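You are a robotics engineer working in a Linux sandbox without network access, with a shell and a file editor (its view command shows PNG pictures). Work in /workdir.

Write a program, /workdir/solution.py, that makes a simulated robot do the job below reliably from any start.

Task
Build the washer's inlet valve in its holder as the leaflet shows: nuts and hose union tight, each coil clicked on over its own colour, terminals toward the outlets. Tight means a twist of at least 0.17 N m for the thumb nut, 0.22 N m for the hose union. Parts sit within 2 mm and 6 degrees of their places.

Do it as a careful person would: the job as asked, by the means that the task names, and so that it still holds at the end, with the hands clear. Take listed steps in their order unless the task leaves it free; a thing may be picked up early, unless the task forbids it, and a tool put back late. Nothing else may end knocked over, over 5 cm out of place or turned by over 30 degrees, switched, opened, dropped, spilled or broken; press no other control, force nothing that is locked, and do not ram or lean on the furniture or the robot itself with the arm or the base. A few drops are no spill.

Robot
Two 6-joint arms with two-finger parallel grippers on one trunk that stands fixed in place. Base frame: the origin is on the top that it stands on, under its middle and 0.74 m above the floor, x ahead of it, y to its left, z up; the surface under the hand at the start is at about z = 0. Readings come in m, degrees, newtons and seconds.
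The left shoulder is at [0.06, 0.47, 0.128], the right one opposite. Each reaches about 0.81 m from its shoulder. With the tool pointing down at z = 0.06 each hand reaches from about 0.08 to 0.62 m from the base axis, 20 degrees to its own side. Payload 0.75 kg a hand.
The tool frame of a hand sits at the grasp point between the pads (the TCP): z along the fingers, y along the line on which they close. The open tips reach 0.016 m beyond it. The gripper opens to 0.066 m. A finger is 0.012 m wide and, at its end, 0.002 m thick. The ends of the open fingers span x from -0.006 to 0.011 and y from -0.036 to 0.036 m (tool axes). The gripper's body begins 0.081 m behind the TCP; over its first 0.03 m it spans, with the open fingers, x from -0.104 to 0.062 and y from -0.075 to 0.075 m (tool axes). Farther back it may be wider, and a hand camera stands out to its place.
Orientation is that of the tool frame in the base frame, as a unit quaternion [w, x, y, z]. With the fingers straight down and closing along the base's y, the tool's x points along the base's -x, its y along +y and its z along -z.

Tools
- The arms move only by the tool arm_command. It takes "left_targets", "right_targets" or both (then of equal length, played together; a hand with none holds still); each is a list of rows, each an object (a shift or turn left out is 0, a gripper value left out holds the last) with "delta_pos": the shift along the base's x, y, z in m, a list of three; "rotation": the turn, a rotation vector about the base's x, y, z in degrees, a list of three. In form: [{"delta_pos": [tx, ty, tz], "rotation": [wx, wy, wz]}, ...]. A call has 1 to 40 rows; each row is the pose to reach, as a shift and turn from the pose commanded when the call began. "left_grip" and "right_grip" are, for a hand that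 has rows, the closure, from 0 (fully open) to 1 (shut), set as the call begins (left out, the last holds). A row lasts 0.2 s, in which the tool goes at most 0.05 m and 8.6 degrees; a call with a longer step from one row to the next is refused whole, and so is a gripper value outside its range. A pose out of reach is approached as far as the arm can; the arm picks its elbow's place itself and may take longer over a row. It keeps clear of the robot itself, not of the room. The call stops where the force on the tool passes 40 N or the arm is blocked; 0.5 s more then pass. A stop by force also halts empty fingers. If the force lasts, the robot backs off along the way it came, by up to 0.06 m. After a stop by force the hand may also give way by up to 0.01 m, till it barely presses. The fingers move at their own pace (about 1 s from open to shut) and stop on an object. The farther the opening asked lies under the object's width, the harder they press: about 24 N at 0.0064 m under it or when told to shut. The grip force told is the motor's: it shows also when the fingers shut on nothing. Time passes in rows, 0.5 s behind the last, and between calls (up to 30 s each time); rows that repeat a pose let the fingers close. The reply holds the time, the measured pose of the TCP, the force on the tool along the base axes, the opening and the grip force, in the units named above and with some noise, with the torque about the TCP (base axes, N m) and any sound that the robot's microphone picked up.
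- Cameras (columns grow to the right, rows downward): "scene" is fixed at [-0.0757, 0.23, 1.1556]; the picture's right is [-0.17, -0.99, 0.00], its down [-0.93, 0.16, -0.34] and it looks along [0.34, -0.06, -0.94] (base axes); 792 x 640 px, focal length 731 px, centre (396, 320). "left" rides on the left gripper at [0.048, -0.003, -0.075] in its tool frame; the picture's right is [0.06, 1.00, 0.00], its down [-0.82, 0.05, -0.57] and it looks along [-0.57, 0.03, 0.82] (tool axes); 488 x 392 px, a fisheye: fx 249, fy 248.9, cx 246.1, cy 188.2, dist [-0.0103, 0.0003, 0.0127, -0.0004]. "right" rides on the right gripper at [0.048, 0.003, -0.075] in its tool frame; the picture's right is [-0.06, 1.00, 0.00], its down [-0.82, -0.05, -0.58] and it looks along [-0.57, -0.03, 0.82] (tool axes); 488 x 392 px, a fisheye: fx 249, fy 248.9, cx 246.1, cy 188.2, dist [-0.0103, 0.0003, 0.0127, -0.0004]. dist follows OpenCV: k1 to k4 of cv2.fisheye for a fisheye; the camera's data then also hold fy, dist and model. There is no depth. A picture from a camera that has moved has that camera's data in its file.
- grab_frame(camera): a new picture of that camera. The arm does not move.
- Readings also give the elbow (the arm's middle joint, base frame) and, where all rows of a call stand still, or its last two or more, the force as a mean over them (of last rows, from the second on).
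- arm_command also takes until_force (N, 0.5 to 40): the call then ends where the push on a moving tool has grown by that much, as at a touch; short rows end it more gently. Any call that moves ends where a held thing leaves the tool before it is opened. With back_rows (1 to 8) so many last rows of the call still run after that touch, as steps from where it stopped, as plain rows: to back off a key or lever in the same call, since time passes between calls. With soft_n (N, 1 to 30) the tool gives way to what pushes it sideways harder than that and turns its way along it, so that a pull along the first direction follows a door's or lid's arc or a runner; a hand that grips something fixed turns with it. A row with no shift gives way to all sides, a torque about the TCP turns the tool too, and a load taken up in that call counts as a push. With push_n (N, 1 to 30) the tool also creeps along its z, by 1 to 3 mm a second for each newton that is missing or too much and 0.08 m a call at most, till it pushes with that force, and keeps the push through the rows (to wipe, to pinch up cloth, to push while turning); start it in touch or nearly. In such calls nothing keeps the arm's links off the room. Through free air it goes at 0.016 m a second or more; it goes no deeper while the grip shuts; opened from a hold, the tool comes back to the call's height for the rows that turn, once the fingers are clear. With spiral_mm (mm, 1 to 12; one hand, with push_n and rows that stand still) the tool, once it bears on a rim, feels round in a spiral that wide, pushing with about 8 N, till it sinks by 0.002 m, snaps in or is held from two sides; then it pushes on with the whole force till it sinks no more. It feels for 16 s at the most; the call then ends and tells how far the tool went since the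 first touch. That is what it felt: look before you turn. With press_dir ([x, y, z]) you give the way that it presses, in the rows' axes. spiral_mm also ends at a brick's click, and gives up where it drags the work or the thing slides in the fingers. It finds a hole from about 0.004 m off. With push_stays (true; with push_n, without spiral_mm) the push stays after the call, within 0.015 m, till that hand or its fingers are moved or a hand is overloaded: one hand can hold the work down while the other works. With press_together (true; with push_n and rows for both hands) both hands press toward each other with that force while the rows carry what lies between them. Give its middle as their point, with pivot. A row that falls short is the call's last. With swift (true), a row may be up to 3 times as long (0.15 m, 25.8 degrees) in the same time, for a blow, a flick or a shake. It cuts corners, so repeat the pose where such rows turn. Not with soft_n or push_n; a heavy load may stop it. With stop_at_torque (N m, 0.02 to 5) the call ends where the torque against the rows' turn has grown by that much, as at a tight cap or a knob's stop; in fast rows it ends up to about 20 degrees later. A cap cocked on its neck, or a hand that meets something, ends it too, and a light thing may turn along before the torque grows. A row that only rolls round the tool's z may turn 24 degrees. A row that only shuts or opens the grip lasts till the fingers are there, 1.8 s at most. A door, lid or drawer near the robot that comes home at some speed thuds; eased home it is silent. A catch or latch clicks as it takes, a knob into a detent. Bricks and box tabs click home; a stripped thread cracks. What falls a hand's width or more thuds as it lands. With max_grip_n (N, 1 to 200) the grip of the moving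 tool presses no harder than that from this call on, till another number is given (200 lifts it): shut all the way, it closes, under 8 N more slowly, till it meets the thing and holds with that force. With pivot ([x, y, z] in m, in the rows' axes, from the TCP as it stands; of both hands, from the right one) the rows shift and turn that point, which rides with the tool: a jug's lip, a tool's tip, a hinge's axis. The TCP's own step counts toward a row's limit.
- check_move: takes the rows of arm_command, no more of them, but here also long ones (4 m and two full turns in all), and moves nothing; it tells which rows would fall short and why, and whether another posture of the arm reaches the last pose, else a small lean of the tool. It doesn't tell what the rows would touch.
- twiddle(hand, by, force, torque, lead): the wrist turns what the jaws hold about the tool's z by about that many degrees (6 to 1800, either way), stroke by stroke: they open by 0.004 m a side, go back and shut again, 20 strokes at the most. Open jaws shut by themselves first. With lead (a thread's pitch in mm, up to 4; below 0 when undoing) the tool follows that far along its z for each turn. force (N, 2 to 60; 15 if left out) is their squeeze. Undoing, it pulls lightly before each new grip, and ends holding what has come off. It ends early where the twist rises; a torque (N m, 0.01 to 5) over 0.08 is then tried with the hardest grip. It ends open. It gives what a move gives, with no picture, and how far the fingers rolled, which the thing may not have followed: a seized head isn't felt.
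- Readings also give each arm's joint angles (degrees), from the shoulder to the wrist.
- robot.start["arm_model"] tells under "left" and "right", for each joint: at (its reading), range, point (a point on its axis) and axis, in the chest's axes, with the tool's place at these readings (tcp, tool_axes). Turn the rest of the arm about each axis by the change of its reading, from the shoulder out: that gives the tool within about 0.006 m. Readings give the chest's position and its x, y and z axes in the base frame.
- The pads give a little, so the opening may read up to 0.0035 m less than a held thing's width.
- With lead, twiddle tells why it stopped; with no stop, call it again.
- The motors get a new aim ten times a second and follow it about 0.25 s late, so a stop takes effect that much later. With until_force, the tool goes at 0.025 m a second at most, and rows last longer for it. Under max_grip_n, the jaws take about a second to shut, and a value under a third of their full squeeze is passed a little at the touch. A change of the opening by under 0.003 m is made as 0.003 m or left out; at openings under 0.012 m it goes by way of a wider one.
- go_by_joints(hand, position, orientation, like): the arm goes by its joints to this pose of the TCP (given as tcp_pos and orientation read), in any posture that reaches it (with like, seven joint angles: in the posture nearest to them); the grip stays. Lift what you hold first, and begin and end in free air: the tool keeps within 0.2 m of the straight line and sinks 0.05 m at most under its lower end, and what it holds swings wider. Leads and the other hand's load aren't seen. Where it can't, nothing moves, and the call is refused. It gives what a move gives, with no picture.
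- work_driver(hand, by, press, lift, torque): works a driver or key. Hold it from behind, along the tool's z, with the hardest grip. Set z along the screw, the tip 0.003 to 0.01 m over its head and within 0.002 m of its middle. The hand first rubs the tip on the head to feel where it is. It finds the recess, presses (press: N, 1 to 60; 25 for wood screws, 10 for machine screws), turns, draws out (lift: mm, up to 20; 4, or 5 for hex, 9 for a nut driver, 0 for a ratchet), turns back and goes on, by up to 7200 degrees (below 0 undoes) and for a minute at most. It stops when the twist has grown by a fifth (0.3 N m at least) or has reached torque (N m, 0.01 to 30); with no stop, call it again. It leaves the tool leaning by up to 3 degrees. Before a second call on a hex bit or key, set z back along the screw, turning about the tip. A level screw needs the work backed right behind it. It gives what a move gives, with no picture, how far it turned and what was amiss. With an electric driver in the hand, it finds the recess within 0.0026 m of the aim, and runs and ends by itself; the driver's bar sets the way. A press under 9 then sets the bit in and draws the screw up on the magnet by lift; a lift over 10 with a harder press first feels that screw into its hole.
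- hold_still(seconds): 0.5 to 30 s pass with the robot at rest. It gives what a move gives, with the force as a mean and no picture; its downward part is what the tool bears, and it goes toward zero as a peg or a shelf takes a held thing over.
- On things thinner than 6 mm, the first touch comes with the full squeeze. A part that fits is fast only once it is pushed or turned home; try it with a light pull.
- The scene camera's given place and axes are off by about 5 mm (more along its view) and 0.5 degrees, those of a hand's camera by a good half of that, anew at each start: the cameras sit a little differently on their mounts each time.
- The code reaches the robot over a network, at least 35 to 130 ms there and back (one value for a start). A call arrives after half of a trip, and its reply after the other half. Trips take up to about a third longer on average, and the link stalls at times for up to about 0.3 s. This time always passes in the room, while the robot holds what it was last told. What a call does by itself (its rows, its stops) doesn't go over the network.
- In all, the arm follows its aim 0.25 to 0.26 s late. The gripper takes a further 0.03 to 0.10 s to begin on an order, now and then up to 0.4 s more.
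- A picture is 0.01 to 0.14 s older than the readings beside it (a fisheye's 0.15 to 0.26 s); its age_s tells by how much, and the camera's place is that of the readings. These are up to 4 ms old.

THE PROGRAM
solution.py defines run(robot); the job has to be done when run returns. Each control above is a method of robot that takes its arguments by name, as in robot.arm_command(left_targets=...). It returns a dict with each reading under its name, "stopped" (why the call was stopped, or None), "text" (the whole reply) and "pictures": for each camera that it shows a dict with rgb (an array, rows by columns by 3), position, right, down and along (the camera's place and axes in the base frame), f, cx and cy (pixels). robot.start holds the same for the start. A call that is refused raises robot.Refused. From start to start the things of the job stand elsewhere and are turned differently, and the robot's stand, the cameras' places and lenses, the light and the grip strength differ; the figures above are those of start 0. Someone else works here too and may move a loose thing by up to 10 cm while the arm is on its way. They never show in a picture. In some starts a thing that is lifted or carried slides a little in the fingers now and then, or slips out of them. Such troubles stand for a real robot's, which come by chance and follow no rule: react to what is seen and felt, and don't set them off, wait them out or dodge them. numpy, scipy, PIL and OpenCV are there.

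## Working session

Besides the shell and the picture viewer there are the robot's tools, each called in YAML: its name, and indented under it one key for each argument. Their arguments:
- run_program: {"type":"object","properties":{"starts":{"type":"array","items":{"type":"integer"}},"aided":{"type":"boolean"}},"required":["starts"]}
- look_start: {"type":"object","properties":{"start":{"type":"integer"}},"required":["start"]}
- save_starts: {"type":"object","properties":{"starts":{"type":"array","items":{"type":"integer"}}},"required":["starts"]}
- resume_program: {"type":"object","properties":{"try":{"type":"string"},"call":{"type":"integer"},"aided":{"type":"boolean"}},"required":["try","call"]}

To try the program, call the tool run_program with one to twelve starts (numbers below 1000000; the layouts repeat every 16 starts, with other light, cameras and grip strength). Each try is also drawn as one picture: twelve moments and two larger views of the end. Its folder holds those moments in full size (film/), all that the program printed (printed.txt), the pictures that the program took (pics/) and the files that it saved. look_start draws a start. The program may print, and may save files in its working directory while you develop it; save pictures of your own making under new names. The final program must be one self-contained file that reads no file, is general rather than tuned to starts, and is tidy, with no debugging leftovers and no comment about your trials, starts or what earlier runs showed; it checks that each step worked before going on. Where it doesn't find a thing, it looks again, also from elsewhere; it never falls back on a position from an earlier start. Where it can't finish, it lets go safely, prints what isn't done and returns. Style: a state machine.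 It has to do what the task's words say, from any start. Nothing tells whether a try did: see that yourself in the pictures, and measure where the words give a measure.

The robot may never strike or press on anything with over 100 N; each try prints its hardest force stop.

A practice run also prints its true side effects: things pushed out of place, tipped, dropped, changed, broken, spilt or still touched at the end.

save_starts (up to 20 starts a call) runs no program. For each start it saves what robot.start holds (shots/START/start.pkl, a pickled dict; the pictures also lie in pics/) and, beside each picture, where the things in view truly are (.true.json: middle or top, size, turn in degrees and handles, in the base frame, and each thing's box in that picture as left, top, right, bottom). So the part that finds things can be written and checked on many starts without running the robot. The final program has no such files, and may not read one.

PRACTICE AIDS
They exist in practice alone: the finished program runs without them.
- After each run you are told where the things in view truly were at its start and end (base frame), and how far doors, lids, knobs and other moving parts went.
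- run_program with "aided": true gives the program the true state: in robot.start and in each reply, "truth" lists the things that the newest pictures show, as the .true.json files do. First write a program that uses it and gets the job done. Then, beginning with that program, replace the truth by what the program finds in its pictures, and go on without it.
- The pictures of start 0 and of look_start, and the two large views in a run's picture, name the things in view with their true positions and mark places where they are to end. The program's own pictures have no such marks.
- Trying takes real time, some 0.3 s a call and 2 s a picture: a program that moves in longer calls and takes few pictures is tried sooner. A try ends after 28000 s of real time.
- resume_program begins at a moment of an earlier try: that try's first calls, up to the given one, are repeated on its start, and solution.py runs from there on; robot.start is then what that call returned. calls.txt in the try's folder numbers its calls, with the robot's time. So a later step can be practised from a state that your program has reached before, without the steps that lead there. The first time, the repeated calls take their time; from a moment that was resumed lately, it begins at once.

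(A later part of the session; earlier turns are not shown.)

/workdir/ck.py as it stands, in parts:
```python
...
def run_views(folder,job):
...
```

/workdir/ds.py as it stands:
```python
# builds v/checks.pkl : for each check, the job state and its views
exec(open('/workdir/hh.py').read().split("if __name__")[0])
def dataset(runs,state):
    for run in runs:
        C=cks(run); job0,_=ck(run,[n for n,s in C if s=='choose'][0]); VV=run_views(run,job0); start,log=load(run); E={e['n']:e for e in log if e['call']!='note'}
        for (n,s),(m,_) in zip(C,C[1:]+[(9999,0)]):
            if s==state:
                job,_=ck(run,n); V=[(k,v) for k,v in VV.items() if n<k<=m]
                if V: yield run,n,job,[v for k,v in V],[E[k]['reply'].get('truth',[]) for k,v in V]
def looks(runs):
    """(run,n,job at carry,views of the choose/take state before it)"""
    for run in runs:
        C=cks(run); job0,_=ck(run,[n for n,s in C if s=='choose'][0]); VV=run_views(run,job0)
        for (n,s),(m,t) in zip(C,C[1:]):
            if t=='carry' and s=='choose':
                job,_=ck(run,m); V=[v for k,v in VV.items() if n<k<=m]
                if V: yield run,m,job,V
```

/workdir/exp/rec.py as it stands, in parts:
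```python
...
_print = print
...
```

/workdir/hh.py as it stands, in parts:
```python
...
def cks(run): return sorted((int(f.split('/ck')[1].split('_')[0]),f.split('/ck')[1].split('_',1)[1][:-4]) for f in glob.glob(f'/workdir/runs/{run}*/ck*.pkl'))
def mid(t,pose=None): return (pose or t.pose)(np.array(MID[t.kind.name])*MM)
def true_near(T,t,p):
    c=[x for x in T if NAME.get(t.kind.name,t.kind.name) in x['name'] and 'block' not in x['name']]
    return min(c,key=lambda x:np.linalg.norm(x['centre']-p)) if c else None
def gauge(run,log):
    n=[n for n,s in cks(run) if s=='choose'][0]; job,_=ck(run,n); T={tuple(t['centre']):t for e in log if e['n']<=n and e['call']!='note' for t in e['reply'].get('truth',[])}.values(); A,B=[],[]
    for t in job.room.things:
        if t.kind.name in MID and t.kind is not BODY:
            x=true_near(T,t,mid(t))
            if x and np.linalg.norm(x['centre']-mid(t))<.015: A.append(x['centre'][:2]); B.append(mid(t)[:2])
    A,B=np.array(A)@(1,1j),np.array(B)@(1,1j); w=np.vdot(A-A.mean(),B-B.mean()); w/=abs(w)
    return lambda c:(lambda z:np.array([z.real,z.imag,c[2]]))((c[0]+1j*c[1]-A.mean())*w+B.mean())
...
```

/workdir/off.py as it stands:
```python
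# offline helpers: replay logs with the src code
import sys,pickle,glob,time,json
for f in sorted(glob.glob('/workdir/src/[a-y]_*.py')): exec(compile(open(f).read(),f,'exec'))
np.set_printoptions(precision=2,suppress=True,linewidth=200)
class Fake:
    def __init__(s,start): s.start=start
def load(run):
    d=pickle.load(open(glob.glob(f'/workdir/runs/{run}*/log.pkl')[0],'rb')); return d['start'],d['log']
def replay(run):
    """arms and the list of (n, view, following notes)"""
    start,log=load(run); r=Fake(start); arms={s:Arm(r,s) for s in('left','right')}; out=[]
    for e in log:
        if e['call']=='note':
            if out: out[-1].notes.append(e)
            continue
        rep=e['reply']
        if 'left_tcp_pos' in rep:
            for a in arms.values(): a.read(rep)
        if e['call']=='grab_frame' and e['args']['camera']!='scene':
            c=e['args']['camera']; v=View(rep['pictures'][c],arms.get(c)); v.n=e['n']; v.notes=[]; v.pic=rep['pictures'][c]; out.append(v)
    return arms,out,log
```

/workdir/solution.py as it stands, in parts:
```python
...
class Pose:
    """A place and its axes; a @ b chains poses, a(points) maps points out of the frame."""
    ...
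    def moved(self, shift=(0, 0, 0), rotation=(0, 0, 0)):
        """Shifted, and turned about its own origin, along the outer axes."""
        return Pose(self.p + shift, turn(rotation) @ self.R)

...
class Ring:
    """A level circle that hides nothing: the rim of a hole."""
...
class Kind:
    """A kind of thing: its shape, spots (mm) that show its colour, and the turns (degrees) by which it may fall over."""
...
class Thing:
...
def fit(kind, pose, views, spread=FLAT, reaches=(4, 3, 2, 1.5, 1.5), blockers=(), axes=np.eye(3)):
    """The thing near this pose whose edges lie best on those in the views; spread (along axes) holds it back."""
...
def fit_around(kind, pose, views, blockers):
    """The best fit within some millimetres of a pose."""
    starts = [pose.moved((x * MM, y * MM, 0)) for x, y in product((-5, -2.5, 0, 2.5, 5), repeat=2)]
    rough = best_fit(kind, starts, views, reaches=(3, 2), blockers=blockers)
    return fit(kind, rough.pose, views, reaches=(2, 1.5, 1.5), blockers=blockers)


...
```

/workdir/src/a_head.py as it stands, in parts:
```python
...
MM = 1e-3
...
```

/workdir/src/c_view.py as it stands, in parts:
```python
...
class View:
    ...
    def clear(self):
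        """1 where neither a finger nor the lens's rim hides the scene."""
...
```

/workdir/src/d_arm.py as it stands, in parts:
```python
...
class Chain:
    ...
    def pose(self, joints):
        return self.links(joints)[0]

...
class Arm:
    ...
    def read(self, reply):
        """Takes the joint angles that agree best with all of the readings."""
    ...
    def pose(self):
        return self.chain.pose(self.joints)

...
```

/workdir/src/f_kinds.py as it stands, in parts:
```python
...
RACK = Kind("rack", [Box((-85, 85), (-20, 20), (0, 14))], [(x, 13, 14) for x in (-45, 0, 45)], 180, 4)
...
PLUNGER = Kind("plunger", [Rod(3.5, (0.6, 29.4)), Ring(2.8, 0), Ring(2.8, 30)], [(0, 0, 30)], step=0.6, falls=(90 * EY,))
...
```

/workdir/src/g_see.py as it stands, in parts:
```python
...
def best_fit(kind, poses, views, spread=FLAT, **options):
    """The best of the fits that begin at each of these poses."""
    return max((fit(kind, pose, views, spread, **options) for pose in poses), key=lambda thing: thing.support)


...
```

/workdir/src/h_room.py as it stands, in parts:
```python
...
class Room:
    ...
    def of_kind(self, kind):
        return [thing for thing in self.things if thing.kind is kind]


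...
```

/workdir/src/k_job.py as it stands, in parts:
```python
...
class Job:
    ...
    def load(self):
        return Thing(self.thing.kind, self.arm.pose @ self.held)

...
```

View /workdir/v/m.png

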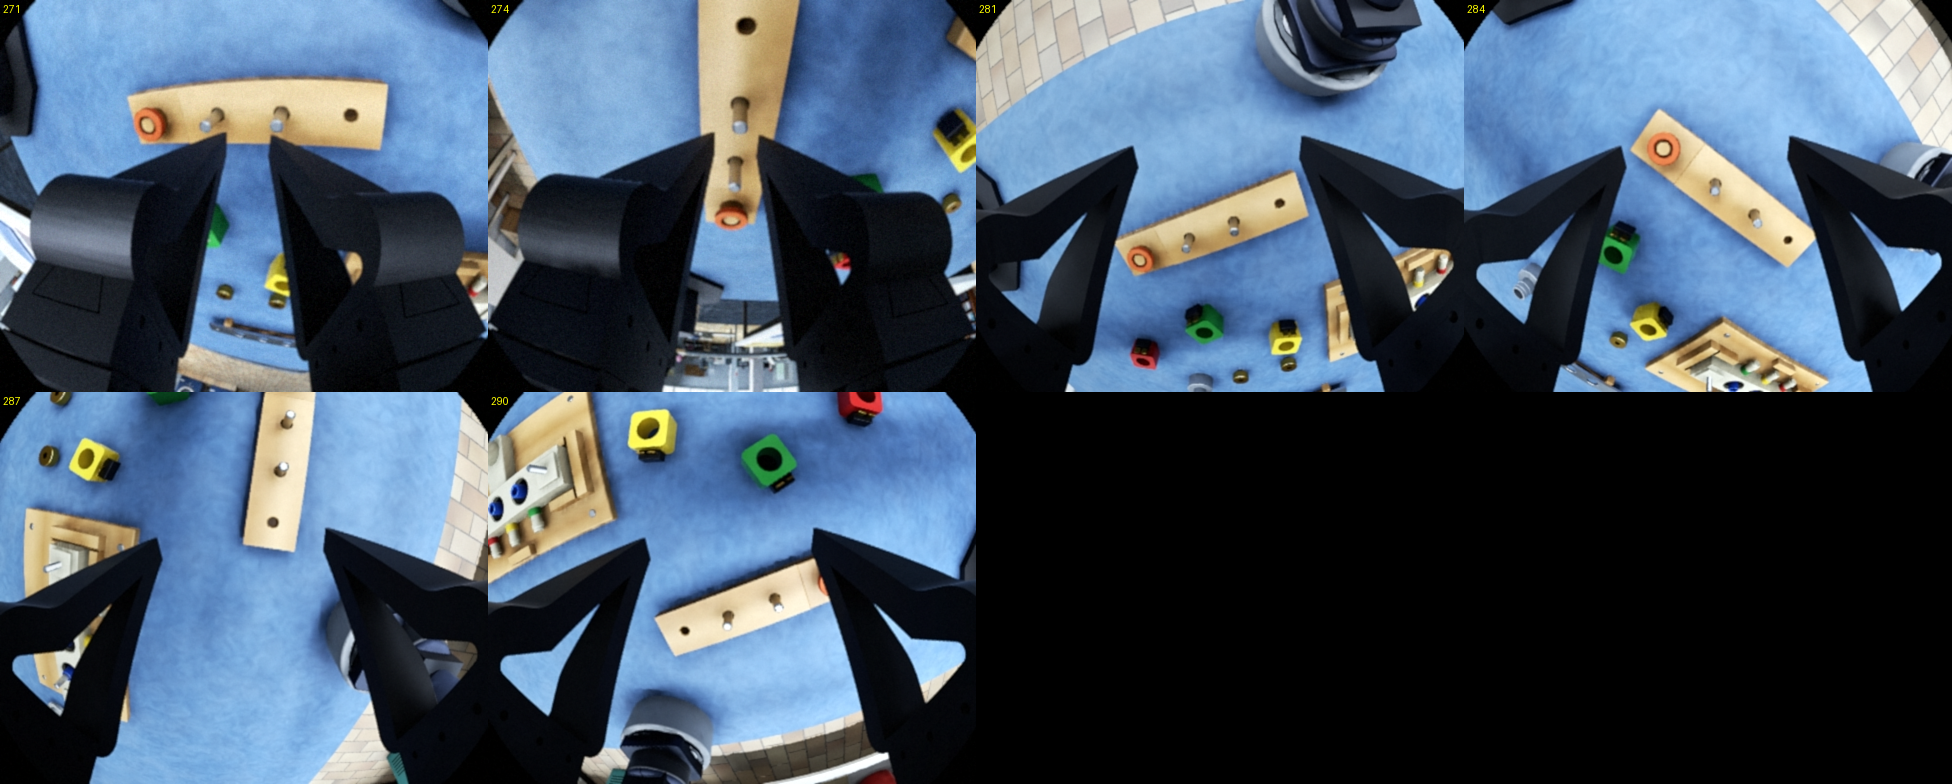

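```bash
cd /workdir; cat hh.py | head -40; cat zoom.py | head -20; ls runs/038_start49 | grep ck | sort -V | tr '\n' ' '
```

```text
# hh.py RUN: error of the believed in-hand place (tool axes, mm) at each carry / put_in / later checkpoint, against the truth
exec(open('/workdir/off.py').read()); exec(open('/workdir/ck.py').read().replace('from off import *',''))
NAME={'body':'valve body','strainer':'inlet strainer','seal':'seal ring'}
MID={'body':(0,19.3,24),'thumb nut':(0,0,8),'diaphragm':(0,0,8),'plunger':(0,0,15),'guide tube':(0,0,21),'clamp plate':(0,0,2),'strainer':(0,0,14),'seal':(0,0,2.5),'hose union':(0,0,21),'coil':(0,-4,13)}
def cks(run): return sorted((int(f.split('/ck')[1].split('_')[0]),f.split('/ck')[1].split('_',1)[1][:-4]) for f in glob.glob(f'/workdir/runs/{run}*/ck*.pkl'))
def mid(t,pose=None): return (pose or t.pose)(np.array(MID[t.kind.name])*MM)
def true_near(T,t,p):
    c=[x for x in T if NAME.get(t.kind.name,t.kind.name) in x['name'] and 'block' not in x['name']]
    return min(c,key=lambda x:np.linalg.norm(x['centre']-p)) if c else None
def gauge(run,log):
    n=[n for n,s in cks(run) if s=='choose'][0]; job,_=ck(run,n); T={tuple(t['centre']):t for e in log if e['n']<=n and e['call']!='note' for t in e['reply'].get('truth',[])}.values(); A,B=[],[]
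    for t in job.room.things:
        if t.kind.name in MID and t.kind is not BODY:
            x=true_near(T,t,mid(t))
            if x and np.linalg.norm(x['centre']-mid(t))<.015: A.append(x['centre'][:2]); B.append(mid(t)[:2])
    A,B=np.array(A)@(1,1j),np.array(B)@(1,1j); w=np.vdot(A-A.mean(),B-B.mean()); w/=abs(w)
    return lambda c:(lambda z:np.array([z.real,z.imag,c[2]]))((c[0]+1j*c[1]-A.mean())*w+B.mean())
if __name__=='__main__':
  run=sys.argv[1]; start,log=load(run); G=gauge(run,log); E={e['n']:e for e in log if e['call']!='note'}; C=cks(run)
  for i,(n,s) in enumerate(C):
    if s in('carry','put_in','set_down'):
        job,_=ck(run,n); a=job.arm; out=[]
        for k in ([n-1,n] if s=='carry' else [n]):
            r=E[k]['reply']
            if k<n and 'left_tcp_pos' not in r: r={**E[k-1]['reply'],**r}
            if k<n or 'left_tcp_pos' in r: a.read(r)
            p=mid(job.thing,a.pose@job.held); x=true_near(r.get('truth',[]),job.thing,p)
            out.append(str((a.pose.R.T@(G(x['centre'])-p)*1000).round(1))+(' t%d'%x.get('tilt',0)) if x else '-')
        _print(('\n%d %-12s %s '%(n,job.thing.kind.name,a.side[0]) if s=='carry' else '')+' '.join(out),end=' ')
  _print()
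# zoom.py run:n[:x,y] ... : crops round a thing (by truth name) 
import sys,glob,pickle,numpy as np
from PIL import Image,ImageDraw
ims=[]; name=sys.argv[1]; cache={}
for a in sys.argv[2:]:
    run,n=a.split(':')
    if run not in cache: cache={run:pickle.load(open(glob.glob(f'/workdir/runs/{run}*/log.pkl')[0],'rb'))}
    e=[e for e in cache[run]['log'] if e['call']=='grab_frame' and e['n']<=int(n)][-1]; side,p=list(e['reply']['pictures'].items())[0]
    T=[t for t in e['reply']['truth'] if name in t['name']]
    if not T: continue
    t=min(T,key=lambda t:np.linalg.norm(np.array(t['centre'])-p['position']))
    v=(np.array(t['centre'])-p['position'])@np.array([p['right'],p['down'],p['along']]).T; th=np.arctan2(np.hypot(*v[:2]),v[2]); c=v[:2]/np.hypot(*v[:2])*th*p['f']+(p['cx'],p['cy'])
    im=Image.fromarray(p['rgb']).crop((int(c[0]-75),int(c[1]-75),int(c[0]+75),int(c[1]+75))).resize((390,390),Image.BICUBIC)
    ImageDraw.Draw(im).text((3,3),'%s %d tilt %s'%(run,e['n'],t.get('tilt')),fill='yellow'); ims.append(im)
cols=min(len(ims),4); W=Image.new('RGB',(390*cols,390*((len(ims)+cols-1)//cols)))
for k,i in enumerate(ims): W.paste(i,((k%cols)*390,(k//cols)*390))
W.save('/workdir/v/m.png')
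ck0_begin.pkl ck1_survey.pkl ck108_choose.pkl ck112_take.pkl ck117_carry.pkl ck120_put_in.pkl ck129_press.pkl ck132_check.pkl ck147_choose.pkl ck150_take.pkl ck155_carry.pkl ck158_put_in.pkl ck165_press.pkl ck168_check.pkl ck171_choose.pkl ck174_take.pkl ck179_carry.pkl ck182_put_in.pkl ck194_press.pkl ck197_check.pkl ck200_choose.pkl ck203_take.pkl ck208_carry.pkl ck211_put_in.pkl ck218_press.pkl ck221_check.pkl ck224_choose.pkl ck232_take.pkl ck249_carry.pkl ck252_put_in.pkl ck256_press.pkl ck259_check.pkl ck266_choose.pkl ck274_recover.pkl ck277_search.pkl ck290_survey.pkl ck397_choose.pkl ck406_take.pkl ck411_carry.pkl ck414_put_in.pkl ck426_press.pkl ck429_check.pkl ck436_choose.pkl ck543_choose.pkl ck650_choose.pkl 
```

```bash
cd /workdir; cat > t15.py <<'EOF'
# plunger looks: dataset of (job at choose-end, views, truth)
exec(open('/workdir/ds.py').read())
say=lambda *a:_print(*map(_fmt,a))
np.set_printoptions(precision=2,suppress=True,linewidth=200)
import pickle
D=[]
for run in sys.argv[1:]:
    C=cks(run); job0,_=ck(run,[n for n,s in C if s=='choose'][0]); VV=run_views(run,job0); start,log=load(run); G=gauge(run,log); E={e['n']:e for e in log if e['call']!='note'}
    P0=[t for t in job0.room.things if t.kind is PLUNGER]
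    for (n,s),(m,s2) in zip(C,C[1:]):
        if s=='choose':
            job,_=ck(run,m)
            if job.thing is None or job.thing.kind is not PLUNGER: continue
            V=[(k,v) for k,v in VV.items() if n<k<=m][:2]
            if len(V)<2: continue
            x=true_near(E[V[-1][0]]['reply']['truth'],job.thing,mid(job.thing)); p0=min(P0,key=lambda t:np.linalg.norm(t.pose.p-job.thing.pose.p))
            rack=job.room.of_kind(RACK)[0]
            D.append(dict(run=run,n=m,start=(p0.pose.p,p0.pose.R),rack=(rack.pose.p,rack.pose.R),true=G(x['centre']),got=job.thing.pose.p,others=[(t.pose.p,t in job.built) for t in job.room.of_kind(PLUNGER)],all=[t.pose.p for t in P0],
               views=[dict(rgb=v.rgb,clear=v.clear.astype(np.uint8),p=v.pose.p,R=v.pose.R,lens=v.lens.__dict__,tc=v.arm.table_colour) for k,v in V]))
            say(run,m,(job.thing.pose.p-G(x['centre']))[:2]*1000,(p0.pose.p-G(x['centre']))[:2]*1000)
pickle.dump(D,open('/workdir/v/plung_%s.pkl'%sys.argv[1],'wb'))
EOF
(python3 t15.py 038_start33 038_start44 038_start48 038_start49 038_start50 038_start51 > /tmp/a.txt 2>&1 & python3 t15.py 034_start41 034_start42 034_start43 034_start54 036_start33 036_start34 036_start44 036_start45 > /tmp/b.txt 2>&1; wait); cat /tmp/a.txt /tmp/b.txt
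```

```text
038_start33 247 [0.21 0.22] [ 0.19 -0.02]
038_start33 289 [0.72 0.39] [0.49 0.14]
038_start33 326 [-0.5  -0.02] [-0.3  -2.72]
038_start44 231 [0.16 0.73] [-0.16  0.35]
038_start44 269 [0.34 0.75] [ 0.36 -1.18]
038_start44 308 [0.22 0.72] [0.76 0.98]
038_start48 259 [ 0.11 -0.  ] [-0.27 -0.46]
038_start48 299 [ 0.12 -0.14] [-0.12 -0.72]
038_start48 336 [-0.22  0.16] [ 0.17 -0.25]
038_start49 232 [0.19 0.33] [0.09 0.  ]
038_start49 274 [-0.79 -1.08] [-0.79 -1.08]
038_start49 406 [-0.17  0.69] [-0.3  -0.93]
038_start50 243 [0.04 0.39] [0.03 0.15]
038_start50 282 [-0.49  0.4 ] [-0.48  0.11]
038_start50 327 [0.04 0.16] [0.38 0.25]
038_start51 234 [0.43 0.53] [0.01 0.27]
038_start51 274 [ 0.07 -0.34] [ 0.11 -0.66]
038_start51 305 [ 0.22 -0.39] [ 0.13 -0.61]
034_start41 248 [0.05 0.  ] [-0.15 -0.13]
034_start41 282 [0.53 0.75] [ 0.78 -1.67]
034_start41 317 [0.59 1.56] [ 0.85 -3.27]
034_start42 230 [-0.16  0.14] [-0.07  0.  ]
034_start42 270 [-0.04  0.22] [0.32 0.28]
034_start42 301 [0.02 0.26] [-0.43  2.26]
034_start43 219 [-0.57  0.73] [-0.04  0.47]
034_start43 251 [-0.49 -0.35] [-0.27  1.75]
034_start43 295 [-0.43  1.24] [-0.72  4.19]
034_start54 351 [ 0.09 -0.24] [ 0.19 -0.38]
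034_start54 394 [-0.12  0.13] [0.38 0.54]
034_start54 450 [ 0.33 -0.34] [0.48 1.66]
036_start33 233 [0.33 0.19] [ 0.16 -0.13]
036_start33 272 [-0.15 -0.69] [-0.52 -0.98]
036_start33 307 [ 0.61 -0.19] [ 0.78 -2.63]
036_start34 240 [-0.11  0.47] [0.04 0.15]
036_start34 275 [-0.74  0.35] [-0.26  0.16]
036_start34 307 [-0.25  0.87] [0.19 0.84]
036_start44 233 [-0.07  0.91] [-0.34  0.38]
036_start44 265 [-0.43  0.23] [-0.65 -0.32]
036_start44 303 [-0.3   0.36] [-0.22  0.85]
036_start45 224 [-0.67 -0.46] [-0.66 -0.61]
036_start45 263 [-0.31  0.21] [-0.22 -0.12]
036_start45 301 [-0.26 -0.41] [ 0.04 -2.95]
```

```bash
cd /workdir; cat > t16.py <<'EOF'
import runpy,pickle,glob,sys,numpy as np
g=runpy.run_path('/workdir/solution.py'); globals().update({k:v for k,v in g.items() if not k.startswith('__')})
D=[d for f in glob.glob('v/plung_*.pkl') for d in pickle.load(open(f,'rb'))]
class A: pass
def mk(d):
    v=object.__new__(View); v.rgb=d['rgb']; v.clear=d['clear'].astype(np.float32); v.pose=Pose(d['p'],d['R']); v.lens=object.__new__(Lens); v.lens.__dict__.update(d['lens']); v.arm=A(); v.arm.table_colour=d['tc']; return v
K2=Kind('p',PLUNGER.shape+[Ring(4.4,9)],[(0,0,30)],step=.6)
np.set_printoptions(precision=2,suppress=True,linewidth=200)
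R=[]
for d in D:
    V=[mk(v) for v in d['views']]; st=Pose(*d['start']); rack=Thing(RACK,Pose(*d['rack']))
    r2=fit(RACK,rack.pose,V); sh=r2.pose@rack.pose.inverse
    a=fit_around(PLUNGER,st,V,[rack]); b=fit(PLUNGER,sh@st,V,blockers=[r2],reaches=(3,2,1.5,1.5)); c=fit_around(PLUNGER,st,V,[r2]); 
    e=[fit_around(PLUNGER,Pose(p),V,[rack]).support for p in d['all'] if all(np.linalg.norm(p-q)>.015 for q,_ in d['others'])]
    f=fit_around(PLUNGER,st.moved(rack.pose.R[:,0]*.02),V,[rack]).support
    err=lambda p:np.hypot(*(p-d['true'])[:2])*1000
    R.append([a.support,err(a.pose.p),r2.support,err((sh@st).p),b.support,err(b.pose.p),c.support,err(c.pose.p)])
    print(d['run'],d['n'],np.array(R[-1]),'empty',np.array(e),'%.2f'%f)
print(np.mean(R,0),np.min(R,0),np.max(R,0))
EOF
python3 t16.py
```

```text
034_start41 248 [0.56 0.06 0.85 0.09 0.56 0.07 0.56 0.06] empty [] 0.12
034_start41 282 [0.48 0.9  0.86 0.54 0.54 0.52 0.48 0.9 ] empty [0.27] 0.06
034_start41 317 [0.36 1.67 0.77 0.78 0.53 0.68 0.36 1.67] empty [0.15 0.13] 0.09
034_start42 230 [0.49 0.18 0.71 0.41 0.52 0.52 0.49 0.18] empty [] 0.09
034_start42 270 [0.46 0.21 0.77 0.92 0.49 0.62 0.46 0.21] empty [0.15] 0.07
034_start42 301 [0.55 0.23 0.49 0.79 0.58 0.47 0.55 0.23] empty [0.5 0.2] 0.04
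034_start43 219 [0.51 0.92 0.8  1.26 0.58 1.21 0.51 0.92] empty [] 0.06
034_start43 251 [0.52 0.6  0.8  0.66 0.51 0.59 0.52 0.6 ] empty [0.13] 0.23
034_start43 295 [0.55 1.32 0.84 1.5  0.56 1.28 0.55 1.32] empty [0.1  0.12] 0.27
034_start54 351 [0.52 0.26 0.89 0.33 0.51 0.35 0.52 0.25] empty [] 0.12
034_start54 394 [0.53 0.17 0.88 0.96 0.46 0.41 0.53 0.17] empty [0.17] 0.30
034_start54 450 [0.45 0.47 0.88 0.78 0.46 0.52 0.45 0.47] empty [0.09 0.14] 0.39
036_start33 233 [0.59 0.38 0.84 0.44 0.56 0.35 0.59 0.38] empty [] 0.11
036_start33 272 [0.54 0.72 0.82 0.22 0.62 0.17 0.54 0.72] empty [0.24] 0.08
036_start33 307 [0.55 0.64 0.74 0.89 0.54 0.72 0.55 0.64] empty [0.18 0.48] 0.09
036_start34 240 [0.6  0.49 0.72 0.34 0.59 0.52 0.6  0.49] empty [] 0.12
036_start34 275 [0.46 0.82 0.81 0.75 0.48 0.94 0.46 0.82] empty [0.18] 0.35
036_start34 307 [0.48 0.91 0.7  0.7  0.48 0.93 0.48 0.91] empty [0.   0.01] 0.01
036_start44 233 [0.54 0.92 0.77 0.36 0.5  0.67 0.54 0.92] empty [] 0.15
036_start44 265 [0.54 0.49 0.8  0.48 0.59 0.63 0.54 0.49] empty [0.21] 0.07
036_start44 303 [0.54 0.46 0.79 0.82 0.53 0.53 0.54 0.46] empty [0.15 0.22] 0.38
036_start45 224 [0.61 0.82 0.86 1.12 0.59 0.87 0.61 0.82] empty [] 0.13
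036_start45 263 [0.61 0.38 0.82 0.26 0.61 0.38 0.61 0.38] empty [0.27] 0.08
036_start45 301 [0.42 0.48 0.68 0.62 0.52 0.88 0.42 0.48] empty [0.19 0.14] 0.17
038_start33 247 [0.57 0.32 0.84 0.24 0.56 0.31 0.57 0.32] empty [] 0.11
038_start33 289 [0.59 0.82 0.82 0.71 0.59 0.83 0.59 0.82] empty [0.22] 0.07
038_start33 326 [0.52 0.5  0.83 0.47 0.58 0.59 0.52 0.5 ] empty [0.18 0.48] 0.05
038_start44 231 [0.58 0.74 0.71 0.19 0.55 0.63 0.58 0.74] empty [] 0.13
038_start44 269 [0.5  0.81 0.78 0.51 0.55 0.56 0.5  0.81] empty [0.18] 0.08
038_start44 308 [0.53 0.76 0.54 1.01 0.56 0.69 0.53 0.76] empty [0.15 0.18] 0.34
038_start48 259 [0.57 0.11 0.81 0.41 0.57 0.08 0.57 0.11] empty [] 0.18
038_start48 299 [0.56 0.2  0.87 0.34 0.57 0.11 0.56 0.2 ] empty [0.22] 0.10
038_start48 336 [0.44 0.27 0.78 0.75 0.53 0.77 0.44 0.27] empty [0.21 0.14] 0.38
038_start49 232 [0.48 0.41 0.76 0.13 0.48 0.39 0.48 0.41] empty [] 0.12
038_start49 274 [0.35 1.38 0.78 0.27 0.48 0.41 0.35 1.38] empty [0.25] 0.12
038_start49 406 [0.49 1.28 0.75 0.8  0.41 0.42 0.49 1.28] empty [0.14 0.46] 0.12
038_start50 243 [0.64 0.38 0.66 0.13 0.64 0.36 0.64 0.38] empty [] 0.11
038_start50 282 [0.59 0.63 0.85 0.65 0.59 0.67 0.59 0.63] empty [0.22] 0.36
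038_start50 327 [0.5  0.18 0.67 0.32 0.51 0.16 0.5  0.18] empty [0. 0.] 0.00
038_start51 234 [0.61 0.68 0.72 0.43 0.63 0.77 0.61 0.68] empty [] 0.12
038_start51 274 [0.53 0.34 0.86 0.73 0.6  0.65 0.53 0.34] empty [0.16] 0.25
038_start51 305 [0.5  0.45 0.67 0.51 0.61 0.35 0.5  0.45] empty [0. 0.] 0.01
[0.52 0.59 0.78 0.59 0.55 0.56 0.52 0.59] [0.35 0.06 0.49 0.09 0.41 0.07 0.35 0.06] [0.64 1.67 0.89 1.5  0.64 1.28 0.64 1.67]
```

```bash
cd /workdir; cat > t17.py <<'EOF'
exec(open('t16.py').read().split('R=[]')[0])
import time
def fa(kind,pose,views,blockers,step,n):
    starts=[pose.moved((x*MM,y*MM,0)) for x,y in product(np.arange(-n,n+1)*step,repeat=2)]
    rough=sorted((fit(kind,p,views,reaches=(3,2) if step>2 else (2,1.5),blockers=blockers) for p in starts),key=lambda t:-t.support)[:1 if step>2 else 3]
    return best_fit(kind,[t.pose for t in rough],views,reaches=(2,1.5,1.5),blockers=blockers)
R=[]
for d in D:
    V=[mk(v) for v in d['views']]; st=Pose(*d['start']); rack=Thing(RACK,Pose(*d['rack']))
    err=lambda p:np.hypot(*(p-d['true'])[:2])*1000
    t0=time.time(); a=fa(PLUNGER,st,V,[rack],2.5,2); t1=time.time(); b=fa(PLUNGER,st,V,[rack],1.25,4); t2=time.time()
    R.append([a.support,err(a.pose.p),b.support,err(b.pose.p),t1-t0,t2-t1])
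    if min(a.support,b.support)<.47 or err(b.pose.p)>1: print(d['run'],d['n'],np.array(R[-1]))
print(np.mean(R,0),np.min(R,0),np.max(R,0))
EOF
python3 t17.py; for r in 33 44 48 50 51; do echo "--- $r"; grep -n -B6 -A14 '!! ' runs/038_start$r/say.txt | grep -v "valve is built" | cut -c1-190 | head -60; done
```

```text
034_start41 317 [0.36 1.67 0.53 0.52 0.12 0.36]
034_start42 270 [0.46 0.21 0.46 0.66 0.13 0.35]
034_start43 219 [0.51 0.92 0.56 1.2  0.11 0.34]
034_start43 295 [0.55 1.32 0.55 1.33 0.13 0.36]
034_start54 450 [0.45 0.47 0.51 0.58 0.12 0.35]
036_start34 275 [0.46 0.82 0.47 1.08 0.11 0.35]
036_start45 301 [0.42 0.48 0.51 1.   0.12 0.33]
038_start48 336 [0.44 0.27 0.52 0.83 0.11 0.32]
038_start49 274 [0.35 1.38 0.5  0.47 0.11 0.35]
[0.52 0.59 0.55 0.58 0.12 0.34] [0.35 0.06 0.46 0.05 0.1  0.31] [0.64 1.67 0.64 1.33 0.13 0.38]
--- 33
207-826/1395 == seal right 1.94 relay r 0.29 0.48 lean 0.003026 0 tilt 0.003026 0
208-830/1406 look seal [ 149.3 -192.6   21.9] y75.0 s0.43 [-0.1 2.4 -0.1 | -0.0 0.0 -0.0]
209-834/1410 gripped 0 0.0228 10.90 0.65 True [-0.2 -0.1 0.0 | 0.0 -0.0 -0.0] [-0.2 -0.0 0.2 | 0.0 -1.2 -0.0]
210-838/1417 in hand 0.75 0.75 0.0228 [-0.0 0.0 0.1 | 0.0 -0.0 0.0] [-0.0 0.0 0.1 | 0.0 -0.0 0.0]
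211-842/1424 down [0.8 3.1 -0.5 | 0.0 -0.0 0.8] [-1.7, -4.5, 2.0]
212-847/1431 relayed seal [185.   -2.7  -0. ] y89.9 s0.19 [-1.0 -0.7 -0.0 | -0.0 0.0 0.0]
213:847/1431 !! seal: it is not where it was set down
214-862/1459    cand seal [187.3   1.8  -0. ] y0.0 s0.85 0.0009496 0.90 [1.95 0.85 0.44]
215-862/1459    cand seal [187.4   1.8  -0.2] y0.0 s0.85 0.70 0.85 [1.95 0.85 0.44]
216-862/1459 found seal [187.3   1.8  -0. ] y0.0 s0.85
217-862/1459 == seal left 1.71  r 0.49 0.49 lean 0.0009496 0.09779 tilt 0.0009496 0.09779
218-866/1475 look seal [187.3   1.9  -0. ] y-90.0 s0.79 [-0.0 0.1 0.0 | -0.0 -0.0 0.0]
219-875/1486 gripped 5 0.0217 2.30 0.70 True [-0.0 -0.0 -0.0 | -0.0 -0.0 -0.0] [-0.2 0.0 0.3 | -0.0 -0.6 -0.0]
220-879/1494 in hand 0.57 0.60 0.0217 [-0.0 0.0 0.6 | -0.0 0.4 0.0] [-1.1 0.1 2.5 | 0.0 -12.1 -0.0]
221-879/1494 body 0.66 [0.3 -0.3 -0.0 | -0.0 -0.0 -0.1]
222-879/1494 play 0.70 [ 0.71 -0.4  -0.  ]
223-883/1500 hover 3 [-0.1 -0.1 15.5 | 0.1 -0.3 0.2]
224-884/1502 dip [-1.1 0.1 9.9 | 0.5 0.3 0.4] [-2.1, 1.7, 0.4]
225-889/1510 down [-1.0 -0.2 0.6 | 0.0 0.1 -0.1] [-4.1, 5.4, 3.1]
226-895/1517 placed 0.68 0.32 [-0.8 0.3 1.1 | -0.5 -1.3 -0.0] [1.4  0.48 0.26]
227-895/1517 == hose union right 0.39 relay r 0.41 0.49 lean 0.02631 0 tilt 0.02631 0
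--
292-1154/1943 body 0.67 [0.1 0.1 0.0 | 0.0 -0.0 -0.1]
293-1160/1951 hover 5 [0.6 0.4 31.9 | 0.2 -0.1 0.0]
294-1162/1954 dip [0.4 -0.0 30.5 | -0.3 0.1 0.0] [-4.5, -9.6, -3.5]
295-1169/1966 down [0.5 0.3 2.1 | 0.3 -0.2 0.0] [0.2, 0.4, 1.6]
296-1179/1976 press True [3.5 0.1 35.4 | -125.5 -128.2 -3.1]
297-1185/1984 placed 0.81 0.81 [0.4 0.1 0.4 | -0.3 0.2 0.0] [0.64 1.27 0.49]
--- 44
253-929/1607 down [0.2 0.1 1.6 | -0.0 -0.0 0.5] [-0.5, 0.4, 9.0]
254-935/1613 press True [3.5 0.0 34.1 | 125.8 127.7 -0.4]
255-941/1620 placed 0.76 0.69 [0.2 0.2 0.9 | 0.3 -0.8 0.7] [1.95 1.52 0.44]
256-941/1620 == left coil right 2.30 relay r 0.39 0.48 lean 0.00249 0 tilt 0.00249 0
257-945/1628 look coil [ 397.5 -273.2   -0.2] y-72.0 s0.87 [0.2 0.1 -0.0 | -0.0 0.0 -0.0]
258-952/1636 gripped 3 0.0294 32.90 0.85 True [0.3 0.4 0.1 | -0.0 0.0 0.2] [0.1 0.0 -0.3 | 0.0 0.1 0.0]
259:954/1641 !! left coil: it slipped out of the fingers
260-969/1667    cand coil [ 357.2 -229.3   15. ] y46.5 s0.64 90.00 0.69 [1.03 0.37 0.29]
261-969/1667    cand coil [ 357.1 -229.    14.9] y102.6 s0.62 91.02 0.62 [1.14 0.34 0.29]
262-969/1667    cand coil [ 367.7 -232.    26.2] y165.5 s0.43 179.99 0.48 [0.9  0.38 0.33]
263-969/1667    cand coil [ 367.9 -232.1   27.7] y165.3 s0.45 178.46 0.45 [0.92 0.31 0.3 ]
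264-969/1667 found coil [ 357.2 -229.3   15. ] y46.5 s0.64
265-969/1667 == left coil right 0.99 relay r 0.38 0.39 lean 40.00 48.00 tilt 90.00 2.00
266-972/1703 look coil [ 357.1 -231.8   15.1] y78.8 s0.43 [-0.1 -2.6 0.0 | 0.0 0.0 0.6]
267-977/1710 gripped 0 0.0372 33.10 0.59 True [-0.1 0.1 0.0 | 0.0 0.0 0.1] [0.1 0.0 -0.1 | -0.0 0.1 -0.0]
268-981/1721 in hand 0.70 0.70 0.0372 [-0.4 -0.0 0.6 | -0.0 -0.4 -0.0] [-0.4 -0.0 0.6 | -0.0 -0.4 -0.0]
269-985/1728 down [1.5 1.1 -0.0 | 0.7 -0.0 -0.3] [-1.5, 0.1, 5.3]
270-1000/1758    cand coil [ 403.5 -288.6   -0.1] y72.4 s0.81 0.008976 0.86 [1.86 0.41 0.3 ]
271-1000/1758    cand coil [ 403.5 -288.6   -0.1] y72.4 s0.81 0.008976 0.86 [1.86 0.41 0.3 ]
272-1000/1758    cand coil [ 403.5 -288.6   26. ] y-107.6 s0.80 179.99 0.85 [1.25 0.28 0.19]
273-1000/1758    cand coil [ 403.4 -288.7   -0.3] y72.5 s0.82 0.38 0.82 [1.86 0.41 0.3 ]
--
297-1068/1898 body 0.62 [0.1 0.1 0.0 | -0.0 -0.0 -0.0]
298-1070/1901 hover 1 [0.4 0.5 33.8 | 0.1 -0.2 -0.1]
299-1072/1904 dip [-0.1 -0.8 27.0 | -0.7 0.1 -0.1] [-2.4, -5.6, -2.8]
300-1078/1914 down [0.1 -0.4 1.7 | 0.1 -0.1 -0.0] [0.3, 1.5, -0.7]
301-1087/1923 press True [2.9 0.4 34.3 | -126.8 -126.9 -3.2]
302-1093/1932 placed 0.78 0.71 [-0.4 0.5 0.2 | -0.9 0.2 -0.1] [0.63 1.26 0.45]
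--- 48
19-132/264 down [0.5 -0.0 0.3 | -0.1 -0.4 -0.1] [-4.2, 5.8, 2.7]
20-138/272 placed 0.61 0.58 [0.4 -0.2 0.1 | 0.1 -0.3 -0.0] [2.07 1.55 1.18]
21-150/296 placed 0.65 0.65 [0.5 -0.3 0.2 | 0.1 -0.3 -0.1] [2.06 1.54 1.18]
22-150/296 rings ['red', 'yellow', 'green']
23-150/296 == left diaphragm left 2.68  r 0.27 0.42 lean 0.001196 0.08207 tilt 0.001196 0.08207
24-153/309 look diaphragm [183.1 228.8  -0.1] y-60.0 s0.00 [4.9 5.2 0.0 | -0.0 0.0 0.0]
25:153/309 !! left diaphragm: it is no longer where it was
26-168/337    cand diaphragm [212.5 279.1  -0. ] y-0.0 s0.75 0.004573 0.80 [0.12 0.14 0.15]
27-168/337    cand diaphragm [212.5 279.1  -0. ] y-0.0 s0.75 0.004573 0.80 [0.12 0.14 0.15]
28-168/337    cand diaphragm [212.6 279.3  -0.1] y-0.0 s0.76 1.76 0.76 [0.12 0.14 0.15]
29-168/337    cand diaphragm [212.6 279.3  -0.1] y-0.0 s0.76 1.76 0.76 [0.12 0.14 0.15]
30-168/337 found diaphragm [212.5 279.1  -0. ] y-0.0 s0.75
31-168/337 == left diaphragm left 2.73  r 0.24 0.42 lean 0.004573 0.08207 tilt 0.004573 0.08207
32-171/352 look diaphragm [212.6 279.7  -0.1] y-15.0 s0.76 [0.1 0.6 -0.0 | 0.0 -0.0 -0.0]
33-175/357 gripped 0 0.006 9.20 0.62 True [0.1 0.4 0.0 | 0.0 0.0 0.0] [0.1 0.0 0.0 | 0.0 0.8 0.0]
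34-179/364 in hand 0.41 0.44 0.006 [-0.0 -0.1 -0.0 | 0.0 -0.6 -0.0] [-2.5 -0.1 8.3 | -0.0 -11.5 -0.0]
35-179/364 body 0.59 [0.3 0.0 0.0 | 0.0 -0.0 0.2]
36-189/378 hover 9 [0.3 -0.0 12.6 | -0.0 -0.3 -0.2]
37-190/379 dip [-0.7 0.9 6.6 | 0.6 0.3 -0.0] [-0.8, 0.8, -0.1]
38-191/381 down [-0.0 -1.6 -0.6 | -0.0 0.0 0.0] [-0.4, 0.2, -0.3]
39-197/389 placed 0.82 0.82 [-0.2 -0.2 1.4 | 0.6 -0.7 -0.0] [0.1  0.08 0.09]
--
46-214/418 dip [-0.7 1.7 3.5 | 0.7 0.3 -0.2] [0.1, 0.4, -1.2]
47-218/424 down [-0.0 -0.1 -0.7 | -0.1 -0.1 -0.2] [0.4, -2.5, 9.8]
48-224/432 placed 0.82 0.70 [0.3 0.2 0.5 | -0.9 0.7 0.0] [0.14 0.14 0.11]
49-224/432 == right diaphragm left 3.11  r 0.19 0.49 lean 0.01209 0.0765 tilt 0.01209 0.0765
50-227/440 look diaphragm [228.4 391.6  -0.1] y-30.0 s0.74 [0.1 0.2 -0.1 | 0.0 -0.0 -0.0]
51-231/445 gripped 0 0.0045 31.70 0.60 True [0.1 0.4 0.0 | 0.0 0.0 -0.0] [0.3 0.1 -0.9 | -0.0 -0.5 0.0]
52:232/446 !! right diaphragm: it slipped out of the fingers
53-236/454 in hand 0.68 0.68 0.0045 [-0.2 -0.1 -0.0 | -0.0 -0.8 -0.0] [-0.2 -0.1 -0.0 | -0.0 -0.8 -0.0]
54-236/454 body 0.62 [0.3 0.1 0.0 | -0.0 -0.0 0.1]
55-239/458 hover 2 [0.1 -0.9 12.0 | -0.0 -0.1 0.0]
56-241/462 dip [0.1 2.2 3.0 | 1.0 0.3 0.3] [-1.9, 5.7, -0.3]
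57-245/468 down [1.0 0.3 0.2 | -0.4 -0.2 0.1] [-3.5, 5.0, 5.0]
58-251/476 placed 0.79 0.77 [0.2 0.1 0.2 | -0.2 0.8 0.0] [0.2  0.16 0.14]
59-251/476 == left plunger left 1.25  r 0.58 0.42 lean 15.02 14.95 tilt 0.02567 0.07224
60-259/491 look plunger [190.7 -90.7   5. ] y-77.9 s0.58 [0.4 0.5 -0.1 | -0.0 0.0 -0.0]
61-267/500 gripped 4 0.0055 32.60 0.48 False [0.5 -0.2 -0.0 | 0.0 0.0 0.0] [-0.1 0.0 0.0 | 0.0 0.5 0.0]
62-271/508 plunger 0.50 [-0.6 0.2 0.2 | 0.0 -0.1 -0.0]
63-271/508 in hand 0.64 0.64 0.0055 [-0.2 0.1 0.5 | 0.0 -0.5 -0.0] [-0.2 0.1 0.5 | 0.0 -0.5 -0.0]
64-271/508 body 0.53 [-0.1 -0.0 0.0 | -0.0 -0.0 -0.1]
65-277/516 hover 5 [0.8 -0.3 12.8 | 0.2 -0.1 0.3]
66-278/518 dip [-0.4 0.2 8.2 | 0.6 0.4 0.1] [2.3, -2.6, 0.5]
--
308-1178/1995 down [0.1 -0.3 3.2 | 0.4 -0.3 0.0] [-5.6, -10.6, -2.2]
309-1184/2003 hover 5 [0.2 -0.2 5.4 | 0.4 -0.1 -0.0]
310-1185/2004 dip [0.1 -0.3 1.4 | -0.0 0.1 -0.0] [1.5, 3.7, 3.7]
311-1188/2009 down [0.6 0.2 1.5 | 0.1 -0.2 0.0] [0.6, 2.1, 7.5]
312-1196/2017 press True [3.0 -0.2 36.0 | -126.5 -128.0 -1.3]
313-1202/2025 placed 0.75 0.72 [-0.3 0.2 0.1 | -0.3 0.5 -0.2] [0.62 1.3  0.44]
--- 50
82-351/596 hover 2 [0.4 0.2 6.9 | 0.2 -0.1 0.0]
83-353/599 dip [0.0 0.8 3.2 | -0.0 0.1 0.0] [1.3, 3.4, 0.0]
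84-357/605 down [-0.7 0.6 -0.1 | 0.3 0.2 -0.0] [-3.9, -8.9, -2.1]
85-367/615 covered [0.4399999976158142, 0.5899999737739563]
86-367/615 == left guide tube left 0.32  r 0.45 0.42 lean 0.01438 0.09247 tilt 0.01438 0.09247
87-371/625 look guide tube [413.9 195.8  -0.1] y-30.0 s0.00 [-5.0 4.8 -0.0 | -0.0 -0.0 -0.0]
88:371/625 !! left guide tube: it is no longer where it was
89-386/652    cand guide tube [496.6 252.9  -0. ] y-0.0 s0.73 0.0136 0.78 [1.63 1.33 1.15]
90-386/652    cand guide tube [496.6 252.9  -0. ] y-0.0 s0.73 0.0136 0.78 [1.63 1.33 1.15]
91-386/652    cand guide tube [497.  252.9  -0.5] y-0.0 s0.75 0.52 0.75 [1.63 1.33 1.15]
92-386/652    cand guide tube [497.  252.9  -0.5] y-0.0 s0.75 0.52 0.75 [1.63 1.33 1.15]
93-386/652 found guide tube [496.6 252.9  -0. ] y-0.0 s0.73
94-386/652 == left guide tube left 0.32  r 0.30 0.42 lean 0.01957 0.09247 tilt 0.01957 0.09247
95-389/669 look guide tube [319.8 318.2  -0.1] y-30.0 s0.67 [0.2 0.4 0.0 | -0.0 -0.0 -0.0]
96-395/675 gripped 2 0.0161 25.60 0.63 True [0.4 0.2 -0.0 | -0.0 -0.0 0.0] [-0.1 0.0 -0.4 | 0.0 -0.5 -0.0]
97-399/682 in hand 0.31 0.31 0.0161 [-0.2 -0.0 0.1 | 0.0 -0.2 -0.0] [-0.2 -0.0 0.1 | 0.0 -0.2 -0.0]
98-399/682 body 0.69 [-0.1 0.1 0.0 | -0.0 -0.0 -0.1]
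99-402/687 hover 2 [-0.1 0.1 34.1 | -0.1 -0.1 -0.1]
100-403/688 dip [-0.3 0.8 27.8 | 0.6 0.3 -0.1] [-0.9, 1.5, -0.9]
101-405/692 down [0.8 -1.2 -2.0 | -0.0 -0.1 -0.1] [0.4, 1.0, -0.6]
102-412/700 hover 6 [-0.1 -0.8 15.1 | 0.1 0.1 -0.2]
--
230-878/1494 in hand 0.70 0.70 0.0213 [-0.4 0.0 0.9 | -0.0 -0.9 -0.0] [-0.4 0.0 0.9 | -0.0 -0.9 -0.0]
231-878/1494 body 0.70 [0.3 0.1 -0.0 | -0.0 0.0 -0.1]
232-878/1494 play 0.76 [ 0.32  0.08 -0.  ]
233-882/1499 hover 3 [0.2 -0.8 16.4 | -0.4 -0.3 0.1]
234-883/1501 dip [0.2 -0.5 8.2 | 0.3 0.1 0.1] [-0.5, 2.0, 1.1]
235-887/1508 down [0.5 -1.1 4.8 | -0.5 -0.6 -0.1] [-2.2, 3.5, 10.8]
236:887/1508 !! seal: it does not go in
237-891/1516 in hand 0.30 0.77 0.0227 [1.5 0.1 -0.8 | 0.0 19.9 -0.0] [1.5 0.1 -0.8 | 0.0 19.9 -0.0]
238-891/1516 SLID
239-896/1525 down [0.9 -0.7 0.4 | 0.0 -0.4 0.1] [-7.5, 1.8, 11.8]
240-901/1532 relayed seal [402.  393.2  -0. ] y-0.0 s0.86 [0.0 -0.8 -0.0 | -0.0 0.0 -0.0]
241-901/1532 == seal left 1.75  r 0.35 0.49 lean 0.002563 0.0864 tilt 0.002563 0.0864
242-904/1537 look seal [402.6 393.3  -0.2] y-15.0 s0.81 [0.5 0.2 -0.2 | 0.0 0.0 -0.0]
243-911/1545 gripped 3 0.0206 3.80 0.67 True [0.4 -0.0 -0.1 | 0.0 0.0 0.0] [-0.7 0.1 1.5 | 0.0 -1.1 0.0]
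244-915/1553 in hand 0.71 0.71 0.0206 [-0.3 0.1 0.5 | 0.0 -1.1 0.0] [-1.1 0.1 1.6 | 0.0 -12.2 0.0]
245-915/1553 body 0.66 [0.1 0.3 -0.0 | -0.0 0.0 0.0]
246-915/1553 play 0.75 [-0.14 -0.21 -0.  ]
247-917/1556 hover 1 [0.1 -0.8 16.2 | -0.2 -0.2 -0.1]
248-919/1559 dip [-1.5 1.1 5.7 | 1.0 0.7 -0.1] [-2.7, 3.5, -0.2]
249-923/1565 down [0.2 -1.0 0.6 | -0.2 -0.2 0.2] [-3.2, 4.1, 3.5]
250-929/1572 placed 0.74 0.54 [-0.5 -0.8 2.2 | 0.1 -0.3 -0.0] [1.58 0.65 0.3 ]
--
314-1175/1961 body 0.60 [0.1 -0.1 0.0 | -0.0 -0.0 -0.1]
315-1177/1964 hover 1 [0.3 0.2 31.9 | 0.0 -0.2 0.1]
316-1179/1967 dip [-0.0 -1.0 31.5 | -0.3 -0.1 0.1] [-5.9, -11.2, -3.0]
317-1189/1983 down [-0.1 -0.1 1.3 | 0.3 -0.2 0.2] [1.5, 4.4, 2.1]
318-1198/1992 press True [3.3 0.4 33.8 | -126.4 -126.9 -2.3]
319-1204/1999 placed 0.83 0.77 [-0.4 0.5 -0.1 | -1.2 0.3 0.3] [0.63 1.22 0.48]
--- 51
215-803/1376 gripped 2 0.023 10.10 0.71 True [0.0 0.4 -0.0 | 0.0 -0.0 0.0] [-0.2 -0.0 0.2 | 0.0 -1.6 0.0]
216-807/1383 in hand 0.79 0.79 0.023 [-0.1 -0.0 0.1 | -0.0 -0.1 -0.0] [-0.1 -0.0 0.1 | -0.0 -0.1 -0.0]
217-812/1392 down [-0.1 0.5 -0.4 | 0.1 -0.1 1.1] [-0.4, -4.0, 5.7]
218-817/1399 relayed seal [173.8  -1.6  -0. ] y89.8 s0.82 [-0.2 0.4 -0.0 | 0.0 -0.0 -0.0]
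219-817/1399 == seal left 1.71  r 0.49 0.48 lean 0.001215 0.09998 tilt 0.001215 0.09998
220-821/1411 look seal [174.2  -1.8  -0.1] y-90.2 s0.75 [0.4 -0.2 -0.1 | 0.0 0.0 0.0]
221:825/1417 !! seal: it slipped out of the fingers
222-841/1450    cand seal [174.   -1.6  -0. ] y-0.0 s0.86 0.001755 0.91 [2.24 0.81 0.36]
223-841/1450    cand seal [174.1  -1.5  -0.1] y-0.0 s0.86 1.26 0.86 [2.24 0.81 0.36]
224-841/1450 found seal [174.   -1.6  -0. ] y-0.0 s0.86
225-841/1450 == seal left 1.74  r 0.49 0.48 lean 0.001755 0.09998 tilt 0.001755 0.09998
226-845/1466 look seal [173.8  -1.1  -0.1] y-15.0 s0.83 [-0.2 0.5 -0.1 | 0.0 0.0 0.0]
227-852/1474 gripped 3 0.0214 2.10 0.71 True [0.3 0.2 -0.0 | -0.0 -0.0 -0.0] [-0.6 0.1 1.0 | 0.0 -1.9 0.0]
228-856/1481 in hand 0.67 0.67 0.0214 [-0.1 0.1 0.4 | 0.0 0.9 -0.0] [-0.1 0.1 0.4 | 0.0 0.9 -0.0]
229-856/1481 body 0.68 [0.1 -0.2 -0.0 | -0.0 0.0 0.0]
230-856/1481 play 0.70 [ 0.63  0.15 -0.  ]
231-858/1484 hover 1 [0.4 0.0 14.6 | 0.0 -0.0 0.1]
232-859/1486 dip [-0.3 0.6 8.6 | 0.4 0.4 0.1] [-0.2, -0.6, 0.9]
233-863/1493 down [0.2 -0.4 -0.0 | -0.4 -0.2 0.1] [-4.2, 5.4, 4.5]
234-869/1500 placed 0.77 0.41 [0.0 0.9 0.9 | -0.0 -1.5 0.0] [1.49 0.47 0.2 ]
235-869/1500 == hose union right 0.39 relay r 0.39 0.48 lean 0.02868 1.207e-06 tilt 0.02868 1.207e-06
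--
301-1127/1923 down [-0.8 -0.2 3.4 | 0.3 -0.3 0.0] [-5.4, -10.3, -2.7]
302-1130/1927 hover 2 [-0.2 0.5 7.3 | 0.3 -0.1 0.1]
303-1132/1930 dip [-0.9 0.0 2.4 | -0.2 0.0 0.2] [-4.2, -9.3, -2.8]
304-1135/1935 down [-0.3 0.9 1.2 | 0.5 -0.3 0.2] [-1.1, -2.5, 3.0]
305-1144/1944 press True [3.2 0.8 34.7 | -125.8 -128.0 -3.1]
306-1150/1952 placed 0.54 0.80 [-0.3 0.8 0.2 | -1.6 0.3 -0.1] [0.57 1.21 0.38]
```

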